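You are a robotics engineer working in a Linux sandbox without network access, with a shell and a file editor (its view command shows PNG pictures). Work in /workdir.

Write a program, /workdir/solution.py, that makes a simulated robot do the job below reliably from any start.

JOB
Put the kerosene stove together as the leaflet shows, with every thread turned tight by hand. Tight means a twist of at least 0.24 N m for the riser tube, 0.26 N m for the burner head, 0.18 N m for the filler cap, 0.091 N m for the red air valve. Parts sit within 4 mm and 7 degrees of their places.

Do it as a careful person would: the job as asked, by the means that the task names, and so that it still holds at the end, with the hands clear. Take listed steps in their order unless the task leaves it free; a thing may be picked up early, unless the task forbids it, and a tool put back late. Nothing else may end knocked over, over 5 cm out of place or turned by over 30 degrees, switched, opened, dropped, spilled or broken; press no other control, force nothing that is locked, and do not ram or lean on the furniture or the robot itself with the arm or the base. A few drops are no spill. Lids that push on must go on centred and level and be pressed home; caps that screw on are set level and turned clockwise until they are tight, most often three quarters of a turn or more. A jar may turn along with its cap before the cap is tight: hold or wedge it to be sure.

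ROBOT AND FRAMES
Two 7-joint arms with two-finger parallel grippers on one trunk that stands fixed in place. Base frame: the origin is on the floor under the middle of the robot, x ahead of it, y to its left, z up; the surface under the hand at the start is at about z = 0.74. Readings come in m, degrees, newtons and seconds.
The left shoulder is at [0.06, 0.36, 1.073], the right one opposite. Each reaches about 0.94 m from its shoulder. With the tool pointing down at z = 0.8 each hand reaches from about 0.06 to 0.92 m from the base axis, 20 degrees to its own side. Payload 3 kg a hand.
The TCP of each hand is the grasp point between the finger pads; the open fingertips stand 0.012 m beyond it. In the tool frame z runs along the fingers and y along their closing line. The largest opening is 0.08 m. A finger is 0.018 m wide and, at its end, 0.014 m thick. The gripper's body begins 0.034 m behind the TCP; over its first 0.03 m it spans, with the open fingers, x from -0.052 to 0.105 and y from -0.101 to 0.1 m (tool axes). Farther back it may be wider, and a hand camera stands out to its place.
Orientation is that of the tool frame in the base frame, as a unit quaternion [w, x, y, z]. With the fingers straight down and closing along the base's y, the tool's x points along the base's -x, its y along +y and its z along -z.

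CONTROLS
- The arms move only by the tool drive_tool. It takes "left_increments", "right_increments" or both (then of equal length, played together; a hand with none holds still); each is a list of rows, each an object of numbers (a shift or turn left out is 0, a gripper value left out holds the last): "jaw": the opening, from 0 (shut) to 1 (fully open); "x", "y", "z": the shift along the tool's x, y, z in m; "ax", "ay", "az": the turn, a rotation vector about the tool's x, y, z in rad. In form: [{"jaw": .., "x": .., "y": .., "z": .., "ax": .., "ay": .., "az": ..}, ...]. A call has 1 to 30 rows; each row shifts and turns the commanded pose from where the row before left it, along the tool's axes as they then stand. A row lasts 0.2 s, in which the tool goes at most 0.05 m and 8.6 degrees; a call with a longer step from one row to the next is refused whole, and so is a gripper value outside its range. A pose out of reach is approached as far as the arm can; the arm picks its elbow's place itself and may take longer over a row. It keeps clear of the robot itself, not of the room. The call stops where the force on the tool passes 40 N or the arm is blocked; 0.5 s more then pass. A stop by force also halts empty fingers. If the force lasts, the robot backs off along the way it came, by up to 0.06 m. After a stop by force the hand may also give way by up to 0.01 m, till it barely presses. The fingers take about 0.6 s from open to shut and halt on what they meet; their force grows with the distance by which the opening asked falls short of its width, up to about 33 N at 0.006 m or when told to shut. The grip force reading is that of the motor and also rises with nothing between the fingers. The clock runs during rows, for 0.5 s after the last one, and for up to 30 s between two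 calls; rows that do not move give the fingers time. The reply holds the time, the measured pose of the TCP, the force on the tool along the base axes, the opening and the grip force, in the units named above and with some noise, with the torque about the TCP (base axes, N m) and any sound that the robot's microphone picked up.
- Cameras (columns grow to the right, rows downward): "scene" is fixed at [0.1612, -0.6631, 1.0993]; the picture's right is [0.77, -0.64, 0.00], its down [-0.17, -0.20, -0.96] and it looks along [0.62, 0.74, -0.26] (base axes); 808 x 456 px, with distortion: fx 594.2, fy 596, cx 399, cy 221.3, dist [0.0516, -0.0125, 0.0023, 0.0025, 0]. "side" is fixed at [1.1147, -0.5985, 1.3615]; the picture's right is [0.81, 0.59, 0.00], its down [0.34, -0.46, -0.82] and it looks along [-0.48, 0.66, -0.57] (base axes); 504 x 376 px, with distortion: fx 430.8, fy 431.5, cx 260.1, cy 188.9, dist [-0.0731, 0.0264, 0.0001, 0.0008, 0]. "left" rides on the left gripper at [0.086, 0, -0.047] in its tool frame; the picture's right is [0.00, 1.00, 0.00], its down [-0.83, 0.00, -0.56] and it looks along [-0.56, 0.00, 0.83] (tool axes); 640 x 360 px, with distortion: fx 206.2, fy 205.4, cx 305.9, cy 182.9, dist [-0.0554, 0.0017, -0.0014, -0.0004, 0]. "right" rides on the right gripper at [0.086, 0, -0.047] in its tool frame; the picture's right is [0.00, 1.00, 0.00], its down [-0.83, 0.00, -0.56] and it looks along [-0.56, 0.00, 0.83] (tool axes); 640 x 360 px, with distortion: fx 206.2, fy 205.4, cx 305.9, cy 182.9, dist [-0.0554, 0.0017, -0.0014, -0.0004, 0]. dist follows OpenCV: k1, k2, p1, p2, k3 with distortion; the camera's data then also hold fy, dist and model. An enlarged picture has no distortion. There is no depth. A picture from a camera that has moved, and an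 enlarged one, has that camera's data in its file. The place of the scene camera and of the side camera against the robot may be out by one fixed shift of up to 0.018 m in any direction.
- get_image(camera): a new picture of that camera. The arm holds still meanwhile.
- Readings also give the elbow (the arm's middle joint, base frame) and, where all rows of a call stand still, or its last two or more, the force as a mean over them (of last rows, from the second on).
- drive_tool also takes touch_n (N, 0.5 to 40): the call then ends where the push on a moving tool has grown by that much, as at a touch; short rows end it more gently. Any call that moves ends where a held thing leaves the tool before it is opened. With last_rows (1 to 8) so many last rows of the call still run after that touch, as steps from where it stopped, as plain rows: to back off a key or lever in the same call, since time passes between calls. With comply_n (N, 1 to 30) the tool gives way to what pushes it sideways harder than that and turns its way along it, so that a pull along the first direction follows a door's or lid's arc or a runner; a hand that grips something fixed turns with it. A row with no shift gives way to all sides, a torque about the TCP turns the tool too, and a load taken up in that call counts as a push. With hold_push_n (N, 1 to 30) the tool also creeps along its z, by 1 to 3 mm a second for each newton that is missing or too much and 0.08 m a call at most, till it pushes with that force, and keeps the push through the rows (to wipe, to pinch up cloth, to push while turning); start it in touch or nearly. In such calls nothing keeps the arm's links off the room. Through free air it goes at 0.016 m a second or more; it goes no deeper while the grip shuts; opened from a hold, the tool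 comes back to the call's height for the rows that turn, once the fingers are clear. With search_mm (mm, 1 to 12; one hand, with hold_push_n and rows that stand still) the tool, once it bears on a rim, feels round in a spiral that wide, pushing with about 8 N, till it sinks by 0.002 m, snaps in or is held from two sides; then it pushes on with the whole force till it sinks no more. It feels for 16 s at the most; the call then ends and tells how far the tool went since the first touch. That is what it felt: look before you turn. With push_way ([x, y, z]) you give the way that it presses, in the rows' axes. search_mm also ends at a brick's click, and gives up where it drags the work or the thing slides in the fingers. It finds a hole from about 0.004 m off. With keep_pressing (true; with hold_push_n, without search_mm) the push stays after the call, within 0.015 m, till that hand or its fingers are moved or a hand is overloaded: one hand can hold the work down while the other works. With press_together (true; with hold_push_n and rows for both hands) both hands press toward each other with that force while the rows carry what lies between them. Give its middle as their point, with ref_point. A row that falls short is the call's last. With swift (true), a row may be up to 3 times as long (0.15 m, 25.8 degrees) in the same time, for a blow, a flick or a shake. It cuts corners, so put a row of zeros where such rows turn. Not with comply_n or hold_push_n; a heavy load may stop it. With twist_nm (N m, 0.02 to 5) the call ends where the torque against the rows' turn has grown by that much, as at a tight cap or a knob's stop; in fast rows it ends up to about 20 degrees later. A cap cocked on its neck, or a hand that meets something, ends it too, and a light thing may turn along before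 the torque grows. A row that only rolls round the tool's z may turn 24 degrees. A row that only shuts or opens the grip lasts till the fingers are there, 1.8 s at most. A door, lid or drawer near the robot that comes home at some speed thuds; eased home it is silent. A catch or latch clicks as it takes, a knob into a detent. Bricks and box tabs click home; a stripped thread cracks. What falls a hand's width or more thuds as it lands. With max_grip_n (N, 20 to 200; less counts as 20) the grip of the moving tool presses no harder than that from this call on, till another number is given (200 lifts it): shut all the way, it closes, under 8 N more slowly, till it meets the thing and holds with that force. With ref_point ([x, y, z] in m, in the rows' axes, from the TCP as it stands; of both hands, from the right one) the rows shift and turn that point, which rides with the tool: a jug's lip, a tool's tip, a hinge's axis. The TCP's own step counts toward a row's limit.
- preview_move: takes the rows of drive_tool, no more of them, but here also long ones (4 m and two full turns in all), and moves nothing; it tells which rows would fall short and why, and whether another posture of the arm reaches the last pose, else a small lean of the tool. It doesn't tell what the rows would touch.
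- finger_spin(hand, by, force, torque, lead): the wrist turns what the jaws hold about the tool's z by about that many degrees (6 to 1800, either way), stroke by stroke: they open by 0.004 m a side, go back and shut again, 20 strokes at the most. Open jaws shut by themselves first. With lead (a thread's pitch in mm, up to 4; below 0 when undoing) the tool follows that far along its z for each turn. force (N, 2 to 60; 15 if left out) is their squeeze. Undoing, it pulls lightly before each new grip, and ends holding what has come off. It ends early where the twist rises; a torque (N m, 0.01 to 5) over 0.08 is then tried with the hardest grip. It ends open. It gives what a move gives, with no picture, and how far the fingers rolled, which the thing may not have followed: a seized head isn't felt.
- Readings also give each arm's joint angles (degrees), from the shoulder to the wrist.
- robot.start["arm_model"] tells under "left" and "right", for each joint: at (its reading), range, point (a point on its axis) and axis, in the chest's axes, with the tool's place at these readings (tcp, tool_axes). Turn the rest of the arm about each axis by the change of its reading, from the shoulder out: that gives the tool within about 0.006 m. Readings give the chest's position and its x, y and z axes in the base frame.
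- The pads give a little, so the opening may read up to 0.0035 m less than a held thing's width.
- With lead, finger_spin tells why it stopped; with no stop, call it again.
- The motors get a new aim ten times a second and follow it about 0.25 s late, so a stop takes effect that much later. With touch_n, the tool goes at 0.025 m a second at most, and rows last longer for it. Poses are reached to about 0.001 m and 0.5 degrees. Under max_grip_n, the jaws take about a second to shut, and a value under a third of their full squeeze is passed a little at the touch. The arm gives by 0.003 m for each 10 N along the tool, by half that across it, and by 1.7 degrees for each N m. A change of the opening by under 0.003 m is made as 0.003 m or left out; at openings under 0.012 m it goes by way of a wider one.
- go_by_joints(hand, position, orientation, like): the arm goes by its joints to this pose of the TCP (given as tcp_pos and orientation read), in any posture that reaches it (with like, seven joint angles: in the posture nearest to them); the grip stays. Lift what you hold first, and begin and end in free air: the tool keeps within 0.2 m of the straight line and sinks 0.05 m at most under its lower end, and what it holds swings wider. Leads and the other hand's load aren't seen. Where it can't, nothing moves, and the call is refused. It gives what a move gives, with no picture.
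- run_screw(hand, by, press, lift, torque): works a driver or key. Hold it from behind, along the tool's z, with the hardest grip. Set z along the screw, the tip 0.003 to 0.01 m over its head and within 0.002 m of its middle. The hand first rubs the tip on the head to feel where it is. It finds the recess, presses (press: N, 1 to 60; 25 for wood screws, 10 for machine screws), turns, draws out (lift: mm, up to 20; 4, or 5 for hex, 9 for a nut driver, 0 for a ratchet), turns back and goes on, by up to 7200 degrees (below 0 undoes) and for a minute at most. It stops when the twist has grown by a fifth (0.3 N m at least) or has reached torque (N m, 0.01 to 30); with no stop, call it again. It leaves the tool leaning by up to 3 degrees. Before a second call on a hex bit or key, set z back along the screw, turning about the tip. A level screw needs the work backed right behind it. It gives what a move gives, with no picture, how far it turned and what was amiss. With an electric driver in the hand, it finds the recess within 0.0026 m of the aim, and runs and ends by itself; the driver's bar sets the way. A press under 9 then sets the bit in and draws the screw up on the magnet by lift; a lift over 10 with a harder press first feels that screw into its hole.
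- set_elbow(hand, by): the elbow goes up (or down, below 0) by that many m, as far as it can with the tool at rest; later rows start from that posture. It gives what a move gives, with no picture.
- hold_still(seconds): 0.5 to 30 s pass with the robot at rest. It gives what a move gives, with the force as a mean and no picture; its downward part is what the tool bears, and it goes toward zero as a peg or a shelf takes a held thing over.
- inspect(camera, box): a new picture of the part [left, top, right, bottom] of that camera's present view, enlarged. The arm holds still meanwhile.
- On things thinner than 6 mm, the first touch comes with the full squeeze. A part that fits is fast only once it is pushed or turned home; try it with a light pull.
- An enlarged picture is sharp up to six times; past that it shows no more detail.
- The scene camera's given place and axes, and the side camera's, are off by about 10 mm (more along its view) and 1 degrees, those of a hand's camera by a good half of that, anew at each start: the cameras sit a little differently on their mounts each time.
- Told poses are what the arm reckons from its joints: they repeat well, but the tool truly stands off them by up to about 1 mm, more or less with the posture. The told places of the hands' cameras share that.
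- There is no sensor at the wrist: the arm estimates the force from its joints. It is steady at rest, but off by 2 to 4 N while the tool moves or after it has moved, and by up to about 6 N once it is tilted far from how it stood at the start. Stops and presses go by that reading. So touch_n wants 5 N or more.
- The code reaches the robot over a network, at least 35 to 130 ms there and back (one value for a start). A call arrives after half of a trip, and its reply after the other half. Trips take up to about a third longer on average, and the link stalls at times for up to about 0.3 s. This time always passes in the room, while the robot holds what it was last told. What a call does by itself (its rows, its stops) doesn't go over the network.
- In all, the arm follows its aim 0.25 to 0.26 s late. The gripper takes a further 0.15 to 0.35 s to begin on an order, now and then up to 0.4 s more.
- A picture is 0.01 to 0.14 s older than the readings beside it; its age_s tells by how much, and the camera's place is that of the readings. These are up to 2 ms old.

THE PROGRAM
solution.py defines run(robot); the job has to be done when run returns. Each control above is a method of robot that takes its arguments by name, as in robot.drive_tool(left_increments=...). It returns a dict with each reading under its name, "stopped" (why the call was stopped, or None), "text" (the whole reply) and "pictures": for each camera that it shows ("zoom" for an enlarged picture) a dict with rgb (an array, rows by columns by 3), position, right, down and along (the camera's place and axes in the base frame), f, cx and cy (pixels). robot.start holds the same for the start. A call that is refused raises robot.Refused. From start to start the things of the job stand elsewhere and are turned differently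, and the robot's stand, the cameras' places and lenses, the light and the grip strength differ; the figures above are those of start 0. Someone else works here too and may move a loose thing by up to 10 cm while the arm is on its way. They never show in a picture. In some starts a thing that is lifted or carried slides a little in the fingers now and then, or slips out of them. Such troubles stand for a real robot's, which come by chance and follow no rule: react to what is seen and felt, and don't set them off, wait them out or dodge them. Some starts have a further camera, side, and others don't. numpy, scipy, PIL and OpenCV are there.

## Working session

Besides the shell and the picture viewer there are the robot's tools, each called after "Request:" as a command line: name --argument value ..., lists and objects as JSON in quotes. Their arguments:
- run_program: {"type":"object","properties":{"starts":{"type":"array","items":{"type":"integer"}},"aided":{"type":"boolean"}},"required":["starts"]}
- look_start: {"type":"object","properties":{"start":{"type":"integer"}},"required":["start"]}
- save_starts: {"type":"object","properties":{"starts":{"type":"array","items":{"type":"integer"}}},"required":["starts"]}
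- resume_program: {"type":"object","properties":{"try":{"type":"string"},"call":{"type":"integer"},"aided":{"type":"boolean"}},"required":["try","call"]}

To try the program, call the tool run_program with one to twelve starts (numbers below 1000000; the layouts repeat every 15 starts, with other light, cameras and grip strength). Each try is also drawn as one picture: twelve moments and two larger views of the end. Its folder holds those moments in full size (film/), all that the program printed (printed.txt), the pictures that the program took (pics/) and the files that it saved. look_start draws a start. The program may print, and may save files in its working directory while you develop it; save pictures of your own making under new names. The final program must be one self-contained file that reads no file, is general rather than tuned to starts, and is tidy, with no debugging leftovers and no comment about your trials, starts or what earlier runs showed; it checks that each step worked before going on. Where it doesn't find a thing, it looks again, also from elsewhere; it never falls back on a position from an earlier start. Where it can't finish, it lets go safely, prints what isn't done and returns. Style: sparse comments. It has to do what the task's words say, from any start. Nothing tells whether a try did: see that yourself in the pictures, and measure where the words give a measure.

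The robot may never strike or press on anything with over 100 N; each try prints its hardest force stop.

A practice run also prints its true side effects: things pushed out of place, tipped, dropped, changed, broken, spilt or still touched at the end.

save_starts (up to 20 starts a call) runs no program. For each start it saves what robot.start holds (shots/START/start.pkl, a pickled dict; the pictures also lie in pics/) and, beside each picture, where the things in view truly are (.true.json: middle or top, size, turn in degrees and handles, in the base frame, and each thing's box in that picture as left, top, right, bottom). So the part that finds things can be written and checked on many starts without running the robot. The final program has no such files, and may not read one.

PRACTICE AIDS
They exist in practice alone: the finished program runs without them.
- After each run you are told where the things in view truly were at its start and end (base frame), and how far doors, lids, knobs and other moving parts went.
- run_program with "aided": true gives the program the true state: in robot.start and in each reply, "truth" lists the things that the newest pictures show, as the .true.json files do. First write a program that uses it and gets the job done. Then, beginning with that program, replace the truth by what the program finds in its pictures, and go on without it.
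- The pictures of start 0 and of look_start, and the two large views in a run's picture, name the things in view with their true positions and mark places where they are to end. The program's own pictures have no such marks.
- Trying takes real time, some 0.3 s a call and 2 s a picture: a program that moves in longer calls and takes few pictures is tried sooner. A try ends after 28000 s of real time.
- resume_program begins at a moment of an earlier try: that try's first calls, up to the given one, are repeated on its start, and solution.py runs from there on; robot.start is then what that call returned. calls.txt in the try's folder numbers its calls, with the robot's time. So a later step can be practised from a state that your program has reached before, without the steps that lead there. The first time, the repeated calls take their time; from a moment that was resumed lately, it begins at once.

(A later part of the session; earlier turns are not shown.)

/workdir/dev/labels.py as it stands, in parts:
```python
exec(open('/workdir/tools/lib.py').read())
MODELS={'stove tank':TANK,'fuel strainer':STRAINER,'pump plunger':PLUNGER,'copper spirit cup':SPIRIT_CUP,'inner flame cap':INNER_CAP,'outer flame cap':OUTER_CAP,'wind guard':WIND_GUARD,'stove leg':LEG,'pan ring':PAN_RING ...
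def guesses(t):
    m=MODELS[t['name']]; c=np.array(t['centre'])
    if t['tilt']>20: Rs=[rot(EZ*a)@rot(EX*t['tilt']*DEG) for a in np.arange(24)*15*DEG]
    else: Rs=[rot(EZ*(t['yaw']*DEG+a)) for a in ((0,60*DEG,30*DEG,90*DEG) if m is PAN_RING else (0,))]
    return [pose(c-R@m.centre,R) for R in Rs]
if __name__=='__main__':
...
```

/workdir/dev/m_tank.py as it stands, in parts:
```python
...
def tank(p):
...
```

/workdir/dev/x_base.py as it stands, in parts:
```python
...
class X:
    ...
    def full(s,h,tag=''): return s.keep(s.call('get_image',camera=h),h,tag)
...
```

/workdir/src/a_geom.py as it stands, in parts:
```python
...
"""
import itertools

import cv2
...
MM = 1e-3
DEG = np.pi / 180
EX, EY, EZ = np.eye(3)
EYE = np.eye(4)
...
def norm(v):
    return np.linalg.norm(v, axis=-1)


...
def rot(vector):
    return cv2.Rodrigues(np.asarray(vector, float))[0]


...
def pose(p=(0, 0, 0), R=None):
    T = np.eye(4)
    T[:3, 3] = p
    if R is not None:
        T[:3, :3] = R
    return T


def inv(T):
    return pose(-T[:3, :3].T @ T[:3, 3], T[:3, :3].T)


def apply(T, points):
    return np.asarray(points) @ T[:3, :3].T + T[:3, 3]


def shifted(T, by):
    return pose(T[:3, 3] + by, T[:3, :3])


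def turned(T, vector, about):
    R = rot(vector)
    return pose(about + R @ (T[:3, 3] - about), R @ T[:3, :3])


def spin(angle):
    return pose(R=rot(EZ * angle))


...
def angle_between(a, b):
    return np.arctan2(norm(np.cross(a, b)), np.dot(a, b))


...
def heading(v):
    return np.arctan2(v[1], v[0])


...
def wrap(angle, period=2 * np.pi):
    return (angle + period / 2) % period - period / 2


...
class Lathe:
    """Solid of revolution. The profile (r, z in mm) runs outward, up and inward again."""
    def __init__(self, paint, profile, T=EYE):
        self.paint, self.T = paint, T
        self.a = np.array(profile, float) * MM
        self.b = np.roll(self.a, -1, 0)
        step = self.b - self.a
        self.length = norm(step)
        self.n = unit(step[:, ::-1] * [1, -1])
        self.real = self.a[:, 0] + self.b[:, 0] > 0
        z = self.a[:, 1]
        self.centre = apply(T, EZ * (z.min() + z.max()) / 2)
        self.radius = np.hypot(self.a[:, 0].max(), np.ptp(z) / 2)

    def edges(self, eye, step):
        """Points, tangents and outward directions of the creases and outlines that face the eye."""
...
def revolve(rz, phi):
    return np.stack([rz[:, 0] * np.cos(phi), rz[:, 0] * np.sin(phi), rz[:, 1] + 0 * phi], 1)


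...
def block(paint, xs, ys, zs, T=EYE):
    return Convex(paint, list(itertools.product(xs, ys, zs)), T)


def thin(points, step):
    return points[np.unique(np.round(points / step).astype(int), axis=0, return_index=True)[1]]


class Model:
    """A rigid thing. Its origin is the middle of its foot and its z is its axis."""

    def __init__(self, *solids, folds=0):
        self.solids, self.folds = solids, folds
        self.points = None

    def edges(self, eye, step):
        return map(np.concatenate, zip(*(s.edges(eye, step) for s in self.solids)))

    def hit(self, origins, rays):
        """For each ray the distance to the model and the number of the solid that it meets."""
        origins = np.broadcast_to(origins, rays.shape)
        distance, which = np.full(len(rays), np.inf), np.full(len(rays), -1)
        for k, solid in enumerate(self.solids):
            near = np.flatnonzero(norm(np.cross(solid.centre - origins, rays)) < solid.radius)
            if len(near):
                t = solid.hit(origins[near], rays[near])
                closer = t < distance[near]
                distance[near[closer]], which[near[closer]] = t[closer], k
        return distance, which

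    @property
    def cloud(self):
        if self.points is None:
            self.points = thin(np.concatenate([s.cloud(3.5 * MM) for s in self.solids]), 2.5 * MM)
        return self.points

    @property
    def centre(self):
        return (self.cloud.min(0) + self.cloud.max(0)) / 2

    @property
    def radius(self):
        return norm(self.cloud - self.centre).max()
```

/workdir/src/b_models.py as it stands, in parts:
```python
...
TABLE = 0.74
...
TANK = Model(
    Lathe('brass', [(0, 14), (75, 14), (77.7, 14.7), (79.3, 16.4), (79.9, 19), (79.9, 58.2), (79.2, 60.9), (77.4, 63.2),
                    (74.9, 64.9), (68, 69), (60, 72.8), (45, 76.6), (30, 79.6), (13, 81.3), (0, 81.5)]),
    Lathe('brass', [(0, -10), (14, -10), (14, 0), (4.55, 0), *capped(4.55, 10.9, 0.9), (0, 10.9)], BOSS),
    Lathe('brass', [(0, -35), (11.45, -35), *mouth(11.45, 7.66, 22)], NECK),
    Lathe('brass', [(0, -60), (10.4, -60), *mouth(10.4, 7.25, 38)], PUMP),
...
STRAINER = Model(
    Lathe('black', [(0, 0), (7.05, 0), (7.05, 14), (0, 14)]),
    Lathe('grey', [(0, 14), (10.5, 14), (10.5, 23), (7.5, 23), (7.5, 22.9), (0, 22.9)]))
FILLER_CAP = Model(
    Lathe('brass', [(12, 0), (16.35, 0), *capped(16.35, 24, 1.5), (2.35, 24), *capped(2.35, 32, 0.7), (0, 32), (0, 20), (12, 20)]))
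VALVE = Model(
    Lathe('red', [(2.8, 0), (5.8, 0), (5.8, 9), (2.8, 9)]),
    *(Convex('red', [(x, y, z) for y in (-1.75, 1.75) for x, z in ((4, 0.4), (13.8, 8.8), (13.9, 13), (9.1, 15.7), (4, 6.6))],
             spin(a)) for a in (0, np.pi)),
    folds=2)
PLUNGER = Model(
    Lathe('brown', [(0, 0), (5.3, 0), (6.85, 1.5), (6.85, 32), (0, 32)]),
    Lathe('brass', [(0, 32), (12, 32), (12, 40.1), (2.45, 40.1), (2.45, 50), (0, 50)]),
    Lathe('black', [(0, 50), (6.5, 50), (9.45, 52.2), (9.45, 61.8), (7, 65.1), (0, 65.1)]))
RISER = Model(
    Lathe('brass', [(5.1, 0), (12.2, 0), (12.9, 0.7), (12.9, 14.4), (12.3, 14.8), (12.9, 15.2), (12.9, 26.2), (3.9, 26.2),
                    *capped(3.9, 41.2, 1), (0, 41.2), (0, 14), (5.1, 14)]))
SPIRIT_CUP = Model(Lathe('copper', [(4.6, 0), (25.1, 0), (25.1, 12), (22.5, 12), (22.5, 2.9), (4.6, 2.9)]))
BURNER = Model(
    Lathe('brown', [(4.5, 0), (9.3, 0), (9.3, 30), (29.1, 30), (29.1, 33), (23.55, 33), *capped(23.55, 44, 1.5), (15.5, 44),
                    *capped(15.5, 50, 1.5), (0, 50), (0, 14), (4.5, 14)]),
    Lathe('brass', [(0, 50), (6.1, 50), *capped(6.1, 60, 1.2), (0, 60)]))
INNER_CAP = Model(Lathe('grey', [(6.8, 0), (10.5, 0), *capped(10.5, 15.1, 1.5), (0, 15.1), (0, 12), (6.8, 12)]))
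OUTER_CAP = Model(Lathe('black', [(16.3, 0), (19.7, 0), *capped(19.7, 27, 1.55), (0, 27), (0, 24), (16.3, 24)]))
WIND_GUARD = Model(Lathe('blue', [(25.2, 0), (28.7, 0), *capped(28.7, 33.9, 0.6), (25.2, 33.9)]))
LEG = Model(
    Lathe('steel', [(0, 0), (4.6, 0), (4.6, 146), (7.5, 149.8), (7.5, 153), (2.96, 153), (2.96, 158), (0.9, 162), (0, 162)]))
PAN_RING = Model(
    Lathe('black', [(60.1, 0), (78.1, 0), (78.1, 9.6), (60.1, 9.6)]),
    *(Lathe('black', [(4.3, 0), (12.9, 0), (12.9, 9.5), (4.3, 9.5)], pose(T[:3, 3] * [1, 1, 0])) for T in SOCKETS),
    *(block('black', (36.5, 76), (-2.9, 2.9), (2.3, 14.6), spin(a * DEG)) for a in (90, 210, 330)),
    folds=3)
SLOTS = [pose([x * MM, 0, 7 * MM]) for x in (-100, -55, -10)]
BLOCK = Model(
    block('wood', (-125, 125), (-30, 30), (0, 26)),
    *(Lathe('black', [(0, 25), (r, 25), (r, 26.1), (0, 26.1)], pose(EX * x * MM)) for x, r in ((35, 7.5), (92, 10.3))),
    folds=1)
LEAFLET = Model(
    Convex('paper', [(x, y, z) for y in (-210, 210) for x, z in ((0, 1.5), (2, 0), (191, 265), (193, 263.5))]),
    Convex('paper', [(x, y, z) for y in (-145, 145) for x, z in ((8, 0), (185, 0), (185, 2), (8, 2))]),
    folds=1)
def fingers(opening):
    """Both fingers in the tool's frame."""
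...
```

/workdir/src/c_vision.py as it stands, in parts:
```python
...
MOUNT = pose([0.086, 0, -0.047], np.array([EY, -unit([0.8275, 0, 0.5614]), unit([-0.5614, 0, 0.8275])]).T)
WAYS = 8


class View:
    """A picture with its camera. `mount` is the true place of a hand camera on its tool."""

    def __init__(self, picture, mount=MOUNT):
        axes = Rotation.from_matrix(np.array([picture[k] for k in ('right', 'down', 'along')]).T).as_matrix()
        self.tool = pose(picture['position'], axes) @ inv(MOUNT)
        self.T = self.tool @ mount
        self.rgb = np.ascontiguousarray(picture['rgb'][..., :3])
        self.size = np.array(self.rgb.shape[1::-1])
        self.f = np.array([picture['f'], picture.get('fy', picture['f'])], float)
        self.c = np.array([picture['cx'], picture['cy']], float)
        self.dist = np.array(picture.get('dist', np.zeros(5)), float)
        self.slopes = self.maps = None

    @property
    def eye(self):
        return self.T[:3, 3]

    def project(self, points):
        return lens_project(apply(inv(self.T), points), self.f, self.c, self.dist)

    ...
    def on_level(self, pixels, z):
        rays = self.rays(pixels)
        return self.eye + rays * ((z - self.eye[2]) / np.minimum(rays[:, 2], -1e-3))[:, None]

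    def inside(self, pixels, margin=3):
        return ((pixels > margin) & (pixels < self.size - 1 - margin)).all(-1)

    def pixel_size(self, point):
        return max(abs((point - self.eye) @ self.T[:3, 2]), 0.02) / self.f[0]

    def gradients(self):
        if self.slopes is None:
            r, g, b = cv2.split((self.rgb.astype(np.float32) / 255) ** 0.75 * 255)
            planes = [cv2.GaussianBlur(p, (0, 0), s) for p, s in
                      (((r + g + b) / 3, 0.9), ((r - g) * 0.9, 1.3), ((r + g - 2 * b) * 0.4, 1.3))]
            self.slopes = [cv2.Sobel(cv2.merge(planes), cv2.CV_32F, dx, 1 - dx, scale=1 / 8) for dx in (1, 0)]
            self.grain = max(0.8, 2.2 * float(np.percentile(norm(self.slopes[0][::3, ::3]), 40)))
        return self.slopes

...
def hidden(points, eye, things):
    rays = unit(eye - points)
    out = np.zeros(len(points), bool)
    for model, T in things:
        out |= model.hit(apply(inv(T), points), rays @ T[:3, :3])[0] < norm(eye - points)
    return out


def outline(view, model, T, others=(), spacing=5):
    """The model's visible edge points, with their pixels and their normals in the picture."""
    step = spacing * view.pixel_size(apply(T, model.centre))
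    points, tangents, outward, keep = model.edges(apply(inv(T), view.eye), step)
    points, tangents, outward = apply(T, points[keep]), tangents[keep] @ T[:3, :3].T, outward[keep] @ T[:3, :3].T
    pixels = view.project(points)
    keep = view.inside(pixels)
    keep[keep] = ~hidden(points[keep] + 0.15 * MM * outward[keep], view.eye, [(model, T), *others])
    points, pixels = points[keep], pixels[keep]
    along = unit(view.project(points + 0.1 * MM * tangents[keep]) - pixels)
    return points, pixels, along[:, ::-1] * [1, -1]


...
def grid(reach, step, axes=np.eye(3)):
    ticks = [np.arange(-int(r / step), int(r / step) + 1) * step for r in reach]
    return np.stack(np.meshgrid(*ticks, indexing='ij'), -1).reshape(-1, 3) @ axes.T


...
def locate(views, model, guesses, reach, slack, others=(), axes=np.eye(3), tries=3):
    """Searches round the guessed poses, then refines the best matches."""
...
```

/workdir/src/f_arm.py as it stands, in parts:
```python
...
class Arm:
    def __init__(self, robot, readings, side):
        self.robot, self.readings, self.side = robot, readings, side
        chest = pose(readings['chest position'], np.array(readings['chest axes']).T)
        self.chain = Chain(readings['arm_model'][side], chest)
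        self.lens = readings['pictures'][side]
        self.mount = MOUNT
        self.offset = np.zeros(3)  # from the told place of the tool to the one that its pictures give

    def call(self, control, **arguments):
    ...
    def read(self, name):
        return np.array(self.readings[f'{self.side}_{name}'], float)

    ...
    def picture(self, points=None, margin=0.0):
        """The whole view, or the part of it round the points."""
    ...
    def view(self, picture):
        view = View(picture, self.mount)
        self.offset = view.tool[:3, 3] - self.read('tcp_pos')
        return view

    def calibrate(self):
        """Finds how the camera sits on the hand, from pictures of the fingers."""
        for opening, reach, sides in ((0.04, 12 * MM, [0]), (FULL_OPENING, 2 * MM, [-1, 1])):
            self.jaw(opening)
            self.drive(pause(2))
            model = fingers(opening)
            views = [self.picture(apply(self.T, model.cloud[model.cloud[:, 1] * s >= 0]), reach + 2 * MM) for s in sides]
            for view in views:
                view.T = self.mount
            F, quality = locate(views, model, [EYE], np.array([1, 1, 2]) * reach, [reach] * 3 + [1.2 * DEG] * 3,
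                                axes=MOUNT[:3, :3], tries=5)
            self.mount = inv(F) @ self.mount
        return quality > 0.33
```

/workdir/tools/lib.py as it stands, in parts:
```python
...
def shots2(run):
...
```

View /workdir/view/m.png

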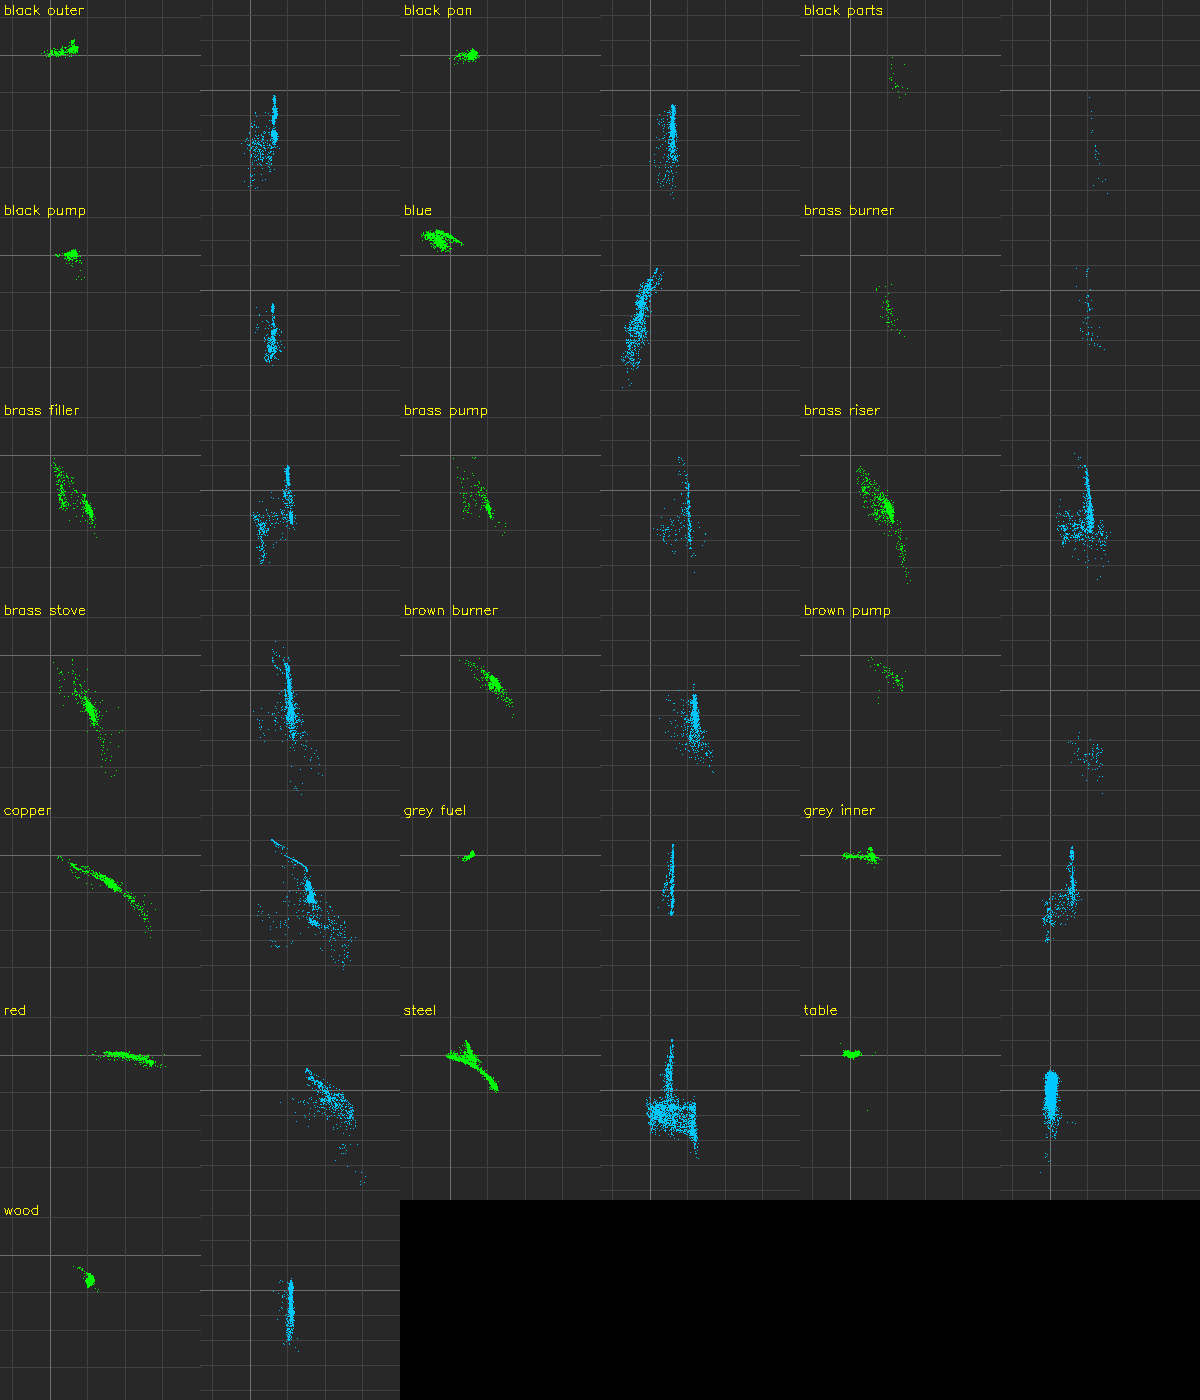

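```bash
cd /workdir; python3 - <<'EOF'
s=open('src/a_geom.py').read()
s=s.replace("""        self.radius = np.hypot(self.a[:, 0].max(), np.ptp(z) / 2)
""","""        self.radius = np.hypot(self.a[:, 0].max(), np.ptp(z) / 2)
        self.corners = apply(T, np.concatenate([revolve(self.a, np.full(len(z), k * np.pi / 2)) for k in range(4)]))
""")
i=s.index('class Model:')
s=s[:i]+'''class Model:
    """A rigid thing. Its origin is the middle of its foot and its z is its axis. `folds` is 0 for a round thing."""

    def __init__(self, *solids, folds=0):
        self.solids, self.folds = solids, folds
        self.corners = np.concatenate([s.corners for s in solids])
        self.low, self.high = self.corners.min(0), self.corners.max(0)
        self.centre = (self.low + self.high) / 2
        self.radius = norm(self.corners - self.centre).max()

    def edges(self, eye, step):
        return map(np.concatenate, zip(*(s.edges(eye, step) for s in self.solids)))

    def hit(self, origins, rays):
        """For each ray the distance to the model and the number of the solid that it meets."""
        origins = np.broadcast_to(origins, rays.shape)
        distance, which = np.full(len(rays), np.inf), np.full(len(rays), -1)
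        some = np.flatnonzero(norm(np.cross(self.centre - origins, rays)) < 1.1 * self.radius)
        for k, solid in enumerate(self.solids if len(some) else ()):
            near = some[norm(np.cross(solid.centre - origins[some], rays[some])) < solid.radius]
            if len(near):
                t = solid.hit(origins[near], rays[near])
                closer = t < distance[near]
                distance[near[closer]], which[near[closer]] = t[closer], k
        return distance, which

    @functools.cached_property
    def cloud(self):
        step = float(np.clip(self.radius / 20, 2.5 * MM, 9 * MM))
        return thin(np.concatenate([s.cloud(step) for s in self.solids]), 0.7 * step)

    @functools.cached_property
    def rests(self):
        """The poses in which it can lie on a level top, upright first."""
        hull, weight, out = ConvexHull(self.corners[:, 1:]), self.cloud.mean(0)[1:], [EYE]
        for ends, (ny, nz, offset) in zip(hull.points[hull.simplices], hull.equations):
            along = (ends - weight) @ [nz, -ny]
            if ny < 1e-6 and nz > -0.9 and np.ptp(along) > 7 * MM and along.min() < 2 * MM and along.max() > -2 * MM:
                out.append(pose(-offset * EZ, rot(EX * np.arccos(np.clip(-nz, -1, 1)))))
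        return out
'''
s=s.replace("import itertools\n","import functools\nimport itertools\n")
open('src/a_geom.py','w').write(s)
s=open('src/b_models.py').read()
s=s.replace("INNER_CAP = Model(Lathe('grey',","INNER_CAP = Model(Lathe('steel',").replace("(0, 26)),\n    *(Lathe('black', [(0, 25), (r, 25), (r, 26.1), (0, 26.1)]","(0, 26.5)),\n    *(Lathe('black', [(0, 26.4), (r, 26.4), (r, 26.6), (0, 26.6)]")
s+='''

# boxes round the hand, as x, y and z spans in the tool's frame
PALM = [((-23, 23), (-102, 102), (-60, -34)), ((-32, 32), (-104, 104), (-122, -60)), ((-53, -30), (-22, 22), (-83, -46))]
CAMERA_AND_WRIST = [((72, 107), (-14, 14), (-84, -48)), ((20, 80), (-7, 7), (-104, -64)),
                    ((-72, 72), (-78, 78), (-162, -110)), ((-50, 50), (-50, 50), (-290, -160))]


def hand_boxes(opening):
    half = opening / 2 / MM
    finger = [((-9, 9), (half, half + 15), (-6, 12.5)), ((-10, 10), (half + 6, half + 21), (-17, -6)),
              ((-11, 11), (half + 12, half + 28), (-34, -17))]
    return np.array([*finger, *((x, (-y[1], -y[0]), z) for x, y, z in finger), *PALM, *CAMERA_AND_WRIST]) * MM


@functools.lru_cache(8)
def hand_in_view(opening):
    """What of the hand hides things from its own camera."""
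    return Model(*fingers(opening).solids, *(block('grey', *b) for b in [*hand_boxes(opening)[[2, 5]] / MM, PALM[0]]))
'''
open('src/b_models.py','w').write(s)
s=open('src/c_vision.py').read()
s=s.replace("        self.slopes = self.maps = None\n","        self.slopes = self.maps = None\n        self.blinds = []  # the hand itself\n        self.table_tone = np.zeros(3)\n")
s=s.replace("view.eye, [(model, T), *others])","view.eye, [(model, T), *others, *view.blinds])")
s=s.replace('''    def gradients(self):''','''    @functools.cached_property
    def tones(self):
        """Logarithms of the brightness, of red over green and of blue over green."""
        r, g, b = cv2.split(np.log(cv2.GaussianBlur(self.rgb.astype(np.float32), (0, 0), 0.8) + 6))
        return cv2.merge([(r + g + b) / 3, r - g, b - g])

    def likeness(self, paint):
        """From 0 to 1: how much each pixel looks like the paint."""
        hues, spread, darkest, lightest = PAINTS[paint]
        light, u, v = np.moveaxis(self.tones - self.table_tone.astype(np.float32), -1, 0)
        chart = np.full((400, 400), 255, np.uint8)
        cv2.polylines(chart, [np.int32(np.array(hues) * 100 + 200)], False, 0)
        chart = np.exp(-0.5 * (cv2.distanceTransform(chart, cv2.DIST_L2, 5) / (100 * spread)) ** 2)
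        near = cv2.remap(chart, u * 100 + 200, v * 100 + 200, cv2.INTER_LINEAR, borderMode=cv2.BORDER_REPLICATE)
        return near * np.clip(1 + 4 * np.minimum(light - darkest, lightest - light), 0, 1)

    def gradients(self):''')
s=s.replace('''WAYS = 8
''','''WAYS = 8

# hues as a line through (red, blue) tones, their spread, and the darkest and lightest tone; all relative to the table
PAINTS = {
    'table': ([(-0.05, 0), (0.06, 0)], 0.055, -1.1, 0.6),
    'black': ([(0.14, 0.02), (0.33, 0.05)], 0.08, -3, -0.3),
    'grey': ([(0.22, 0), (0.35, 0.03)], 0.07, -0.45, 2),
    'steel': ([(0, 0), (0.35, 0.03), (0.25, -0.05), (0.6, -0.4)], 0.07, -1.0, 2),
    'blue': ([(-0.33, 0.27), (-0.1, 0.15), (-0.15, 0.3), (0.12, 0.19)], 0.07, -2, 1),
    'brass': ([(0.12, -0.35), (0.17, -0.7), (0.4, -0.65), (0.35, -0.3), (0.55, -0.8), (0.8, -1.6)], 0.11, -2, 2),
    'brown': ([(0.42, -0.24), (0.6, -0.4), (0.8, -0.65)], 0.1, -2, 0.3),
    'wood': ([(0.48, -0.27), (0.55, -0.4)], 0.08, -1.3, 0.5),
    'copper': ([(0.35, -0.12), (0.8, -0.36), (1.3, -0.8)], 0.11, -2, 2),
    'red': ([(0.65, 0.03), (1.0, -0.02), (1.45, -0.1)], 0.13, -2, 1),
    'paper': ([(0.25, 0.05), (0.35, -0.05), (0.45, -0.3)], 0.1, -0.5, 2),
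}
''')
s+='''

def sample(view, model, T, count=250):
    """Evenly spread points of the model as the camera sees it, their paints and the pixels that each stands for."""
    corners = view.project(apply(T, list(itertools.product(*zip(model.low, model.high)))))
    low, high = np.clip([corners.min(0), corners.max(0)], -view.size, 2 * view.size)
    step = max(np.sqrt(np.prod(high - low) / (3 * count)), 0.5)
    pixels = np.mgrid[low[0]:high[0] + step:step, low[1]:high[1] + step:step].reshape(2, -1).T
    rays = view.rays(pixels)
    distance, which = model.hit(apply(inv(T), view.eye), rays @ T[:3, :3])
    on = which >= 0
    return view.eye + rays[on] * distance[on, None], np.array([s.paint for s in model.solids])[which[on]], step ** 2


def lookup(view, image, points, outside=0.0):
    pixels = view.project(points)
    u, v = np.moveaxis(np.clip(np.round(pixels), 0, view.size - 1).astype(int), -1, 0)
    return np.where(view.inside(pixels, 0), image[v, u], outside)


def covered(view, things, step=3):
    """Mask of the pixels in which one of the things is."""
    pixels = np.mgrid[step // 2:view.size[1]:step, step // 2:view.size[0]:step][::-1].transpose(1, 2, 0)
    rays = view.rays(pixels)
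    mask = np.zeros(len(rays), np.uint8)
    for model, T in things:
        mask[np.isfinite(model.hit(apply(inv(T), view.eye), rays @ T[:3, :3])[0])] = 1
    return cv2.resize(mask.reshape(pixels.shape[:2]), tuple(view.size), interpolation=cv2.INTER_NEAREST)


def grown(mask, pixels):
    return cv2.dilate(np.uint8(mask), cv2.getStructuringElement(cv2.MORPH_ELLIPSE, (2 * int(pixels) + 1,) * 2)) > 0


def colour_fit(view, model, T, others=()):
    """The share of the model that is in view, and how well the colours there agree with it."""
    points, paints, _ = sample(view, model, T)
    seen = view.inside(view.project(points)) & ~hidden(points, view.eye, [*others, *view.blinds])
    if seen.sum() < 5:
        return 0.0, 0.0
    agree = sum(lookup(view, view.likeness(p), points[seen & (paints == p)]).sum() for p in set(paints[seen]))
    return seen.mean(), agree / seen.sum()
'''
open('src/c_vision.py','w').write(s)
s=open('src/f_arm.py').read()
s=s.replace("""        self.offset = view.tool[:3, 3] - self.read('tcp_pos')
        return view
""","""        self.offset = view.tool[:3, 3] - self.read('tcp_pos')
        view.blinds = [(hand_in_view(round(self.opening, 4)), view.tool)]
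        if 'dist' in picture and np.any(picture['dist']):
            teal = (view.tones[..., 1] < -0.16) & (np.abs(view.tones[..., 2] + 0.03) < 0.15)
            if teal.mean() > 0.08:
                self.table_tone = np.median(view.tones[teal], 0)
        view.table_tone = self.table_tone
        return view
""").replace("""        self.mount = MOUNT
""","""        self.mount = MOUNT
        self.table_tone = np.array([4.6, -0.29, -0.03])
""").replace("""                view.T = self.mount
""","""                view.T, view.blinds = self.mount, []
""")
open('src/f_arm.py','w').write(s)
EOF
cat > src/g_world.py <<'EOF'


# ---------------------------------------------------------------- what is on the table

class Thing:
    """`grips`: the stretches of its axis where the pads may hold it, as (from, to, width) in mm and, for a thing
    that is not round, the frame of that axis."""

    def __init__(self, name, model, *grips, topples=True):
        self.name, self.model, self.grips = name, model, grips
        self.rests = model.rests if topples else [EYE]
        self.T = None
        self.certainty = 0.0
        self.fitted = False

    @property
    def middle(self):
        return apply(self.T, self.model.centre)

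    @property
    def upright(self):
        return self.T[2, 2] > np.cos(12 * DEG)


class World:
    def __init__(self):
        self.tank = Thing('tank', TANK, (78.8, 88.8, 28), topples=False)
        self.strainer = Thing('strainer', STRAINER, (14, 23, 21))
        self.filler_cap = Thing('filler cap', FILLER_CAP, (0, 22.5, 32.7))
        self.valve = Thing('air valve', VALVE, (0, 9, 11.6, EYE), (8.8, 13, 27.7, spin(90 * DEG)))
        self.plunger = Thing('plunger', PLUNGER, (52.2, 61.8, 18.9), (32, 40.1, 24))
        self.riser = Thing('riser tube', RISER, (0.7, 26.2, 25.8))
        self.cup = Thing('spirit cup', SPIRIT_CUP, (0, 12, 50.2))
        self.burner = Thing('burner head', BURNER, (33, 42.5, 47.1), (30, 33, 58.2), (44, 48.5, 31))
        self.inner_cap = Thing('inner flame cap', INNER_CAP, (0, 13.6, 21))
        self.outer_cap = Thing('outer flame cap', OUTER_CAP, (0, 25.4, 39.4))
        self.guard = Thing('wind guard', WIND_GUARD, (0, 33.3, 57.4))
        self.legs = [Thing(f'leg {k + 1}', LEG, (70, 146, 9.2)) for k in range(3)]
        self.ring = Thing('pan ring', PAN_RING, *((0, 9.6, 18, spin(a * DEG) @ pose(EY * 69.1 * MM)) for a in range(30, 390, 60)))
        self.block = Thing('block', BLOCK, topples=False)
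        self.leaflet = Thing('leaflet', LEAFLET, topples=False)
        self.things = [self.leaflet, self.block, self.tank, self.strainer, self.filler_cap, self.valve, self.plunger, self.riser,
                       self.cup, self.burner, self.inner_cap, self.outer_cap, self.guard, *self.legs, self.ring]
        self.top = np.zeros((0, 2))  # outline of the table's top, as far as it has been seen

    def known(self, *skip):
        return [t for t in self.things if t.T is not None and t not in skip]

    def missing(self):
        return [t for t in self.things if t.T is None]

    def solids(self, *skip):
        return [(t.model, t.T) for t in self.known(*skip)]

    def cloud(self, *skip):
        return np.concatenate([np.zeros((0, 3))] + [apply(T, model.cloud) for model, T in self.solids(*skip)])

    def inset(self, points):
        """How far the points are inside the table's edges."""
        planes = ConvexHull(self.top).equations
        return -(np.asarray(points)[..., :2] @ planes[:, :2].T + planes[:, 2]).max(-1)

    def put(self, thing, T):
        """Notes a thing's new pose. What is fitted goes with the tank."""
        if thing is self.tank and thing.T is not None:
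            for part in self.known(thing):
                if part.fitted:
                    part.T = T @ inv(thing.T) @ part.T
        thing.T = T

    def blobs(self, view):
        """Patches of a whole picture that are neither table nor a known thing, largest first."""
        table = view.likeness('table') > 0.25
        _, labels, stats, _ = cv2.connectedComponentsWithStats(cv2.erode(np.uint8(table), np.ones((3, 3), np.uint8)))
        sure = np.isin(labels, 1 + np.flatnonzero(stats[1:, cv2.CC_STAT_AREA] > 2500))
        if not sure.any():
            return []
        rim = cv2.convexHull(np.int32(np.argwhere(sure)[:, ::-1]))[:, 0]
        seen = view.on_level(rim, TABLE)[:, :2]
        self.top = np.r_[self.top, seen[norm(seen - view.eye[:2]) < 0.7]]
        if len(self.top) > 3:
            self.top = self.top[ConvexHull(self.top).vertices]
        area = cv2.fillConvexPoly(np.zeros(table.shape, np.uint8), rim, 1) > 0
        strange = area & ~table & ~grown(covered(view, self.solids() + view.blinds, 2), 4)
        count, labels = cv2.connectedComponents(cv2.morphologyEx(np.uint8(strange), cv2.MORPH_OPEN, np.ones((3, 3), np.uint8)))
        out = []
        for k in range(1, count):
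            points = view.on_level(np.argwhere(labels == k)[:, ::-1], TABLE + 0.01)
            middle = np.median(points, 0)
            size = len(points) * view.pixel_size(middle) ** 2
            if size > 70 * MM ** 2 and norm(middle - view.eye) < 0.62:
                out.append((size, points))
        return [points for _, points in sorted(out, key=lambda b: -b[0])]

    def recognise(self, view, blob, things):
        """Which of the things the blob is: a list of (certainty, thing, pose), best first."""
        others = self.solids()
        known = covered(view, others + view.blinds, 4) > 0
        near = np.zeros(known.shape, np.uint8)
        for pixel in np.round(view.project(blob[::len(blob) // 3000 + 1])).astype(int):
            cv2.circle(near, tuple(map(int, pixel)), int(5 * MM / view.pixel_size(blob.mean(0))) + 2, 1, -1)
        odd = (1 - view.likeness('table')) * near * ~known
        gains = {p: view.likeness(p) * odd for p in PAINTS}
        total = max(odd.sum(), 1.0)
        rough = [(*match, thing) for thing in things if max(gains[s.paint].sum() for s in thing.model.solids) > 0.15 * total
                 for match in (self.match_colours(view, blob, thing.model, rest, gains, known) for rest in thing.rests)]
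        rough.sort(key=lambda r: -r[0])
        out = []
        for gain, guesses, thing in rough[:6]:
            if gain > max(0.45 * rough[0][0], 0):
                reach, tilt = max(4 * MM, 0.07 * thing.model.radius), (0.05 if thing is self.tank else 0.015)
                T, edges = locate([view], thing.model, guesses, [reach, reach, 0], [reach, reach, 1.5 * MM, tilt, tilt, 0.15], others)
                share, colours = colour_fit(view, thing.model, T, others)
                points, _, area = sample(view, thing.model, T)
                explains = min(lookup(view, odd, points).sum() * area / total, 1.0)
                if edges > 0.25 and colours > 0.4 and share > (0.12 if thing is self.leaflet else 0.45):
                    out.append((edges + 0.5 * colours + 0.7 * explains + 0.06 * (T[2, 2] > 0.9), thing, T))
        return sorted(out, key=lambda r: -r[0])

    @staticmethod
    def match_colours(view, blob, model, rest, gains, known):
        """Slides the model over the blob at all turns. Returns the best gain and the poses that come near it."""
        period = 2 * np.pi if abs(rest[2, 2]) < 0.99 else 2 * np.pi / model.folds if model.folds else 0
        rest = shifted(rest, -apply(rest, model.centre) * [1, 1, 0])
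        spread = view.on_level(view.project(blob), TABLE + apply(rest, model.centre)[2])
        low, high = np.percentile(spread, [1, 99], axis=0)
        step = max(model.radius / 3.5, norm(high - low) / 25)
        found = []
        for yaw in np.arange(0, period, 12 * DEG) if period else [0.0]:
            T = pose([*(low + high)[:2] / 2, TABLE]) @ spin(yaw) @ rest
            points, paints, area = sample(view, model, T, 120)
            best, gain = np.zeros(3), 0.0
            for shifts in grid([*((high - low)[:2] / 2 + step), 0], step), grid([step, step, 0], step / 3.01):
                moved = points + (best + shifts)[:, None]
                scores = sum(lookup(view, gains[p], moved[:, paints == p]).sum(1) for p in set(paints))
                scores = area * (scores - 0.35 * (~lookup(view, known, moved, True)).sum(1))
                best, gain = best + shifts[scores.argmax()], scores.max()
            found.append((gain, shifted(T, best)))
        best = max(gain for gain, _ in found)
        return best, [T for gain, T in found if gain >= best - 0.25 * abs(best)]

    def learn(self, view, blob):
        """Names the blob if it can. A better match takes a name over from a worse one."""
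        loose = [t for t in self.things if not t.fitted and (t.T is None or t.grips and t not in (self.tank, *self.legs))]
        loose = [t for t in loose if t not in self.legs] + [t for t in loose if t in self.legs and self.block.T is not None][:1]
        for certainty, thing, T in self.recognise(view, blob, loose)[:1]:
            if thing.T is None or certainty > thing.certainty:
                thing.T, thing.certainty = T, certainty
                if thing is self.block:
                    for leg, slot in zip(self.legs, SLOTS):
                        leg.T = T @ slot if leg.T is None else leg.T
                return thing
        return None
EOF
cat > dev/t_survey.py <<'EOF'
exec(open('dev/labels.py').read().split("if __name__")[0])
import time
L=pickle.load(open('dev/labels.pkl','rb'))
def mk(s,tone=None):
    v=View(s,s['mount']); v.blinds=[(hand_in_view(0.08),v.tool)]
    if tone is None:
        teal=(v.tones[...,1]<-0.16)&(np.abs(v.tones[...,2]+0.03)<0.15); tone=np.median(v.tones[teal],0)
    v.table_tone=tone; return v
for m in (STRAINER,FILLER_CAP,VALVE,PLUNGER,RISER,SPIRIT_CUP,BURNER,INNER_CAP,OUTER_CAP,WIND_GUARD,LEG,PAN_RING): print([round(np.arccos(T[2,2])/DEG) for T in m.rests],end=' ')
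print()
for r in sys.argv[1:]:
    run=f'runs/008_start{r}'; S=shots2(run); W=World(); t0=time.time(); n=0
    for i,s in enumerate(S):
        if s['tag']!='full': continue
        v=mk(s); Z=[]
        for z in S[i+1:]:
            if z['tag']=='full': break
            Z.append(mk(z,v.table_tone))
        tried=[]
        while W.missing():
            bl=[b for b in W.blobs(v) if not any(norm(b.mean(0)-c)<0.006 for c in tried)]
            if not bl: break
            b=bl[0]; tried.append(b.mean(0)); n+=1
            zs=[z for z in Z if z.inside(z.project(b)).mean()>0.97]
            z=max(zs,key=lambda z:z.f[0]) if zs else v
            if len(b)<400 and z.f[0]<500: continue
            rec=W.recognise; res=[]
            W.recognise=lambda *a: (res.extend(rec(*a)),res)[1]
            t=W.learn(z,b); del W.recognise
            if '-' not in r and len(sys.argv)<4: print('  ',b.mean(0)[:2],len(b),round(z.f[0]),[(round(c,2),t.name,round(np.arccos(T[2,2])/DEG)) for c,t,T in res[:3]],t and t.name)
    bad=[]
    for rr,i,name,T,q in L:
        if rr==run:
            m=MODELS[name]; ts=[t for t in W.known() if t.model is m]
            e=min([(norm(t.middle-apply(T,m.centre))/MM,angle_between(t.T[:3,2],T[:3,2])/DEG,abs(wrap(heading(t.T[:3,0])-heading(T[:3,0]),2*np.pi/m.folds))/DEG if m.folds else 0) for t in ts] or [(999,0,0)])
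            if e[0]>4 or max(e[1:])>4: bad.append((name,np.round(e,1)))
    print(r,'blobs',n,'t',round(time.time()-t0),'bad',bad,'leaflet',W.leaflet.T is not None and (W.leaflet.T[:3,3],round(heading(W.leaflet.T[:3,0])/DEG),round(W.leaflet.certainty,2)),'front',W.top[:,0].min().round(3))
EOF
python3 dev/t_survey.py 21
```

```text
[0, 76, 90, 180] [0, 90, 149] [0, 90, 121] [0, 80, 90, 180] [0, 90] [0, 90, 180] [0, 57, 180, 137] [0, 90, 180] [0, 90, 180] [0, 90, 180] [0, 89] [0, 90, 180] 
   [0.63 0.  ] 6699 206 [(np.float64(1.56), 'tank', 4)] tank
   [0.73 0.28] 2207 686 [(np.float64(1.85), 'pan ring', 0), (np.float64(1.75), 'pan ring', 179)] pan ring
   [0.84 0.13] 309 686 [(np.float64(1.7), 'filler cap', 0), (np.float64(1.52), 'filler cap', 91)] filler cap
   [0.6  0.28] 158 1160 [(np.float64(1.98), 'strainer', 0), (np.float64(1.65), 'inner flame cap', 0), (np.float64(1.64), 'inner flame cap', 176)] strainer
   [0.62 0.42] 153 1205 [(np.float64(1.72), 'air valve', 91), (np.float64(1.38), 'air valve', 121)] air valve
   [1.04 0.01] 3852 206 [(np.float64(1.84), 'leaflet', 0)] leaflet
   [ 0.83 -0.17] 3384 206 [(np.float64(1.57), 'block', 1), (np.float64(0.86), 'burner head', 137)] block
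   [ 0.6  -0.24] 1031 206 [(np.float64(1.58), 'wind guard', 0), (np.float64(1.55), 'wind guard', 180), (np.float64(1.45), 'wind guard', 91)] wind guard
   [ 0.71 -0.19] 355 539 [(np.float64(1.79), 'outer flame cap', 0), (np.float64(1.59), 'outer flame cap', 90), (np.float64(1.58), 'outer flame cap', 180)] outer flame cap
   [0.84 0.07] 92 1205 [(np.float64(1.73), 'inner flame cap', 0), (np.float64(1.42), 'inner flame cap', 180), (np.float64(1.33), 'inner flame cap', 90)] inner flame cap
   [ 1.05 -0.26] 3202 206 [(np.float64(0.91), 'burner head', 137), (np.float64(0.82), 'burner head', 180), (np.float64(0.8), 'burner head', 57)] burner head
   [ 1.07 -0.27] 2089 206 [(np.float64(1.0), 'inner flame cap', 90), (np.float64(0.81), 'spirit cup', 0), (np.float64(0.76), 'spirit cup', 90)] None
   [ 0.85 -0.37] 717 492 [(np.float64(1.75), 'burner head', 0), (np.float64(1.54), 'burner head', 178), (np.float64(1.32), 'burner head', 137)] burner head
   [ 0.61 -0.37] 802 206 [(np.float64(1.75), 'spirit cup', 0), (np.float64(1.48), 'spirit cup', 180), (np.float64(1.47), 'spirit cup', 90)] spirit cup
   [ 0.7  -0.27] 344 1200 [(np.float64(1.72), 'riser tube', 90), (np.float64(1.38), 'filler cap', 87)] riser tube
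   [ 0.97 -0.34] 112 586 [(np.float64(1.76), 'plunger', 0), (np.float64(1.08), 'filler cap', 90), (np.float64(1.03), 'riser tube', 90)] plunger
21 blobs 19 t 31 bad [] leaflet (array([ 1.17, -0.05,  0.74]), 172, np.float64(1.84)) front 0.552
```

```bash
cd /workdir; python3 - <<'EOF'
s=open('src/a_geom.py').read()
s=s.replace("np.ptp(along) > 7 * MM and","np.ptp(along) > 0.3 * self.radius and")
open('src/a_geom.py','w').write(s)
s=open('src/g_world.py').read()
s=s.replace("""        for yaw in np.arange(0, period, 12 * DEG) if period else [0.0]:
""","""        yaws = np.arange(-40, 41, 5) * DEG if model is LEAFLET else np.arange(0, period, 12 * DEG) if period else [0.0]
        for yaw in yaws:
""")
s=s.replace("            if thing.T is None or certainty > thing.certainty:","            if certainty > (1.15 if thing.T is None else thing.certainty):")
open('src/g_world.py','w').write(s)
EOF
sed -i 's/(round(c,2),t.name/(round(float(c),2),t.name/; s/if .-. not in r and len(sys.argv)<4: print/if len(sys.argv)<3 or not t or res[0][0]<1.45 or (len(res)>1 and res[0][0]-res[1][0]<0.1): print/' dev/t_survey.py
(python3 dev/t_survey.py 16 17 18 19 > /tmp/a.txt &  python3 dev/t_survey.py 20 21 22 29 > /tmp/b.txt; wait); cat /tmp/a.txt /tmp/b.txt | cut -c1-220
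```

```text
[0, 76, 90, 180] [0, 90, 149] [0, 90, 121] [0, 80, 180] [0, 90] [0, 90, 180] [0, 57, 180, 137] [0, 90, 180] [0, 90, 180] [0, 90, 180] [0, 89] [0, 180] 
   [ 0.73 -0.21] 964 206 [(1.59, 'wind guard', 0), (1.56, 'wind guard', 180), (1.48, 'wind guard', 90)] wind guard
   [ 0.82 -0.33] 5133 570 [(1.3, 'block', 1)] block
16 blobs 18 t 27 bad [('pan ring', array([19.9,  0. ,  0. ])), ('stove leg', array([11. ,  0.7,  0. ])), ('stove leg', array([8.2, 0.6, 0. ])), ('stove leg', array([5.9, 0.5, 0. ])), ('parts block', array([6.9, 0.7, 3.4]
   [ 0.85 -0.38] 795 509 [(1.66, 'wind guard', 180), (1.64, 'wind guard', 0), (1.28, 'wind guard', 90)] wind guard
17 blobs 20 t 26 bad [('wind guard', array([  2.8, 179.6,   0. ]))] leaflet (array([0.99, 0.05, 0.74]), -14, np.float64(2.06)) front 0.551
   [0.77 0.47] 2055 714 [(1.5, 'pan ring', 0), (1.43, 'pan ring', 179)] pan ring
   [1.01 0.25] 1234 206 [] None
   [1.01 0.14] 3865 261 [] None
   [ 0.74 -0.07] 648 261 [(1.57, 'wind guard', 180), (1.57, 'wind guard', 0), (1.19, 'wind guard', 91)] wind guard
18 blobs 21 t 27 bad [('pan ring', array([1.2, 0.2, 5.7])), ('wind guard', array([  2.1, 179.7,   0. ]))] leaflet False front 0.552
   [0.86 0.46] 1972 698 [(1.56, 'pan ring', 0), (1.54, 'pan ring', 179)] pan ring
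   [ 0.59 -0.23] 1190 206 [(1.63, 'wind guard', 0), (1.59, 'wind guard', 180), (1.43, 'wind guard', 90)] wind guard
   [ 0.73 -0.33] 879 206 [(1.3, 'spirit cup', 0), (1.16, 'spirit cup', 180), (1.14, 'plunger', 0)] spirit cup
19 blobs 19 t 30 bad [('pan ring', array([20.4,  0.2,  5.8]))] leaflet (array([0.99, 0.2 , 0.74]), 2, np.float64(2.06)) front 0.552
[0, 76, 90, 180] [0, 90, 149] [0, 90, 121] [0, 80, 180] [0, 90] [0, 90, 180] [0, 57, 180, 137] [0, 90, 180] [0, 90, 180] [0, 90, 180] [0, 89] [0, 180] 
   [ 0.61 -0.4 ] 1058 206 [(1.6, 'wind guard', 0), (1.58, 'wind guard', 180), (1.34, 'wind guard', 90)] wind guard
   [ 0.81 -0.51] 588 206 [(1.51, 'burner head', 0), (1.45, 'burner head', 180), (1.23, 'burner head', 57)] burner head
20 blobs 18 t 29 bad [('pan ring', array([19.9,  0.1,  0. ]))] leaflet (array([ 0.96, -0.04,  0.74]), 0, np.float64(2.04)) front 0.552
   [0.73 0.28] 2207 686 [(1.85, 'pan ring', 0), (1.75, 'pan ring', 179)] pan ring
   [ 0.6  -0.24] 1031 206 [(1.58, 'wind guard', 0), (1.55, 'wind guard', 180), (1.45, 'wind guard', 91)] wind guard
21 blobs 16 t 24 bad [] leaflet (array([ 0.98, -0.06,  0.74]), -10, np.float64(1.98)) front 0.552
   [ 0.82 -0.1 ] 3957 606 [] None
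   [ 0.64 -0.2 ] 973 206 [(1.51, 'wind guard', 180), (1.51, 'wind guard', 1), (1.42, 'wind guard', 89)] wind guard
   [ 0.72 -0.23] 544 206 [(1.61, 'spirit cup', 0), (1.53, 'spirit cup', 90), (1.33, 'spirit cup', 180)] spirit cup
   [ 0.93 -0.22] 76 606 [] None
   [ 0.83 -0.09] 4877 610 [] None
22 blobs 21 t 35 bad [('pan ring', array([19.9,  0.1,  0. ])), ('wind guard', array([  2.3, 179.4,   0. ]))] leaflet (array([0.97, 0.21, 0.74]), -10, np.float64(1.98)) front 0.55
   [ 0.78 -0.01] 10611 206 [(1.36, 'tank', 1)] tank
   [1.04 0.23] 1773 206 [] None
   [ 0.67 -0.29] 946 254 [(1.62, 'wind guard', 180), (1.62, 'wind guard', 1), (1.34, 'wind guard', 89)] wind guard
   [ 0.76 -0.02] 569 617 [(1.75, 'spirit cup', 0), (1.68, 'spirit cup', 180)] spirit cup
   [ 0.72 -0.21] 329 1212 [(1.45, 'riser tube', 90), (1.14, 'filler cap', 86)] riser tube
   [ 0.88 -0.32] 156 605 [(1.21, 'burner head', 56)] burner head
29 blobs 20 t 30 bad [('pan ring', array([19.9,  0. ,  0. ])), ('wind guard', array([  3.5, 179.6,   0. ]))] leaflet (array([0.97, 0.06, 0.74]), 9, np.float64(2.13)) front 0.55
```

```bash
cd /workdir; python3 - <<'EOF'
s=open('src/a_geom.py').read()
s=s.replace("self.centre = (self.low + self.high) / 2","self.centre = (self.low + self.high) / 2 * ([1, 1, 1] if folds == 1 else EZ)")
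open('src/a_geom.py','w').write(s)
s=open('src/g_world.py').read()
s=s.replace("""        return best, [T for gain, T in found if gain >= best - 0.25 * abs(best)]
""","""        finer = np.arange(-5, 6, 2) * DEG if model.radius > 0.06 and period else [0.0]
        return best, [turned(T, EZ * a, apply(T, model.centre)) for gain, T in found if gain >= best - 0.2 * abs(best) for a in finer]
""")
s=s.replace("""        self.legs = [""","""        self.guard.rests = self.guard.rests[:2]  # it looks the same upside down
        self.legs = [""")
s=s.replace("        self.rests = model.rests if topples else [EYE]","        self.rests = sorted(model.rests, key=lambda T: -T[2, 2]) if topples else [EYE]")
open('src/g_world.py','w').write(s)
EOF
sed -i 's/return \[pose(c-R@m.centre,R)/return [pose(c-R@((m.low+m.high)\/2),R)/' dev/labels.py
(python3 dev/t_survey.py 16 17 18 19 > /tmp/a.txt &  python3 dev/t_survey.py 20 21 22 29 > /tmp/b.txt; wait); cat /tmp/a.txt /tmp/b.txt | grep -v '^\[\[*0' | cut -c1-220
```

```text
16 blobs 18 t 28 bad [] leaflet (array([ 0.98, -0.02,  0.74]), 7, np.float64(2.13)) front 0.553
17 blobs 20 t 28 bad [] leaflet (array([0.99, 0.05, 0.74]), -14, np.float64(2.06)) front 0.551
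   [1.01 0.25] 1234 206 [] None
   [1.01 0.14] 3865 261 [] None
18 blobs 21 t 28 bad [] leaflet False front 0.552
   [ 0.73 -0.33] 879 206 [(1.3, 'spirit cup', 0), (1.16, 'spirit cup', 180), (1.14, 'plunger', 0)] spirit cup
19 blobs 19 t 31 bad [] leaflet (array([0.99, 0.2 , 0.74]), 2, np.float64(2.07)) front 0.552
   [ 0.81 -0.51] 588 206 [(1.51, 'burner head', 0), (1.45, 'burner head', 180), (1.23, 'burner head', 57)] burner head
20 blobs 18 t 30 bad [] leaflet (array([ 0.96, -0.04,  0.74]), 0, np.float64(2.04)) front 0.552
   [0.73 0.28] 2207 686 [(1.85, 'pan ring', 0), (1.75, 'pan ring', 179)] pan ring
21 blobs 16 t 27 bad [] leaflet (array([ 0.98, -0.06,  0.74]), -10, np.float64(1.99)) front 0.552
   [1.04 0.29] 3585 206 [] None
   [ 0.64 -0.2 ] 973 206 [(1.51, 'wind guard', 1), (1.42, 'wind guard', 89)] wind guard
   [ 0.72 -0.23] 544 206 [(1.61, 'spirit cup', 0), (1.53, 'spirit cup', 90), (1.33, 'spirit cup', 180)] spirit cup
22 blobs 19 t 31 bad [('stove leg', array([4.8, 0.7, 0. ]))] leaflet (array([0.97, 0.2 , 0.74]), -7, np.float64(2.03)) front 0.55
   [ 0.78 -0.01] 10611 206 [(1.36, 'tank', 1)] tank
   [1.04 0.23] 1773 206 [] None
   [ 0.76 -0.02] 569 617 [(1.75, 'spirit cup', 0), (1.68, 'spirit cup', 180)] spirit cup
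   [ 0.72 -0.21] 329 1212 [(1.45, 'riser tube', 90), (1.14, 'filler cap', 86)] riser tube
   [ 0.88 -0.32] 156 605 [(1.21, 'burner head', 56)] burner head
29 blobs 20 t 32 bad [] leaflet (array([0.97, 0.06, 0.74]), 9, np.float64(2.13)) front 0.55
```

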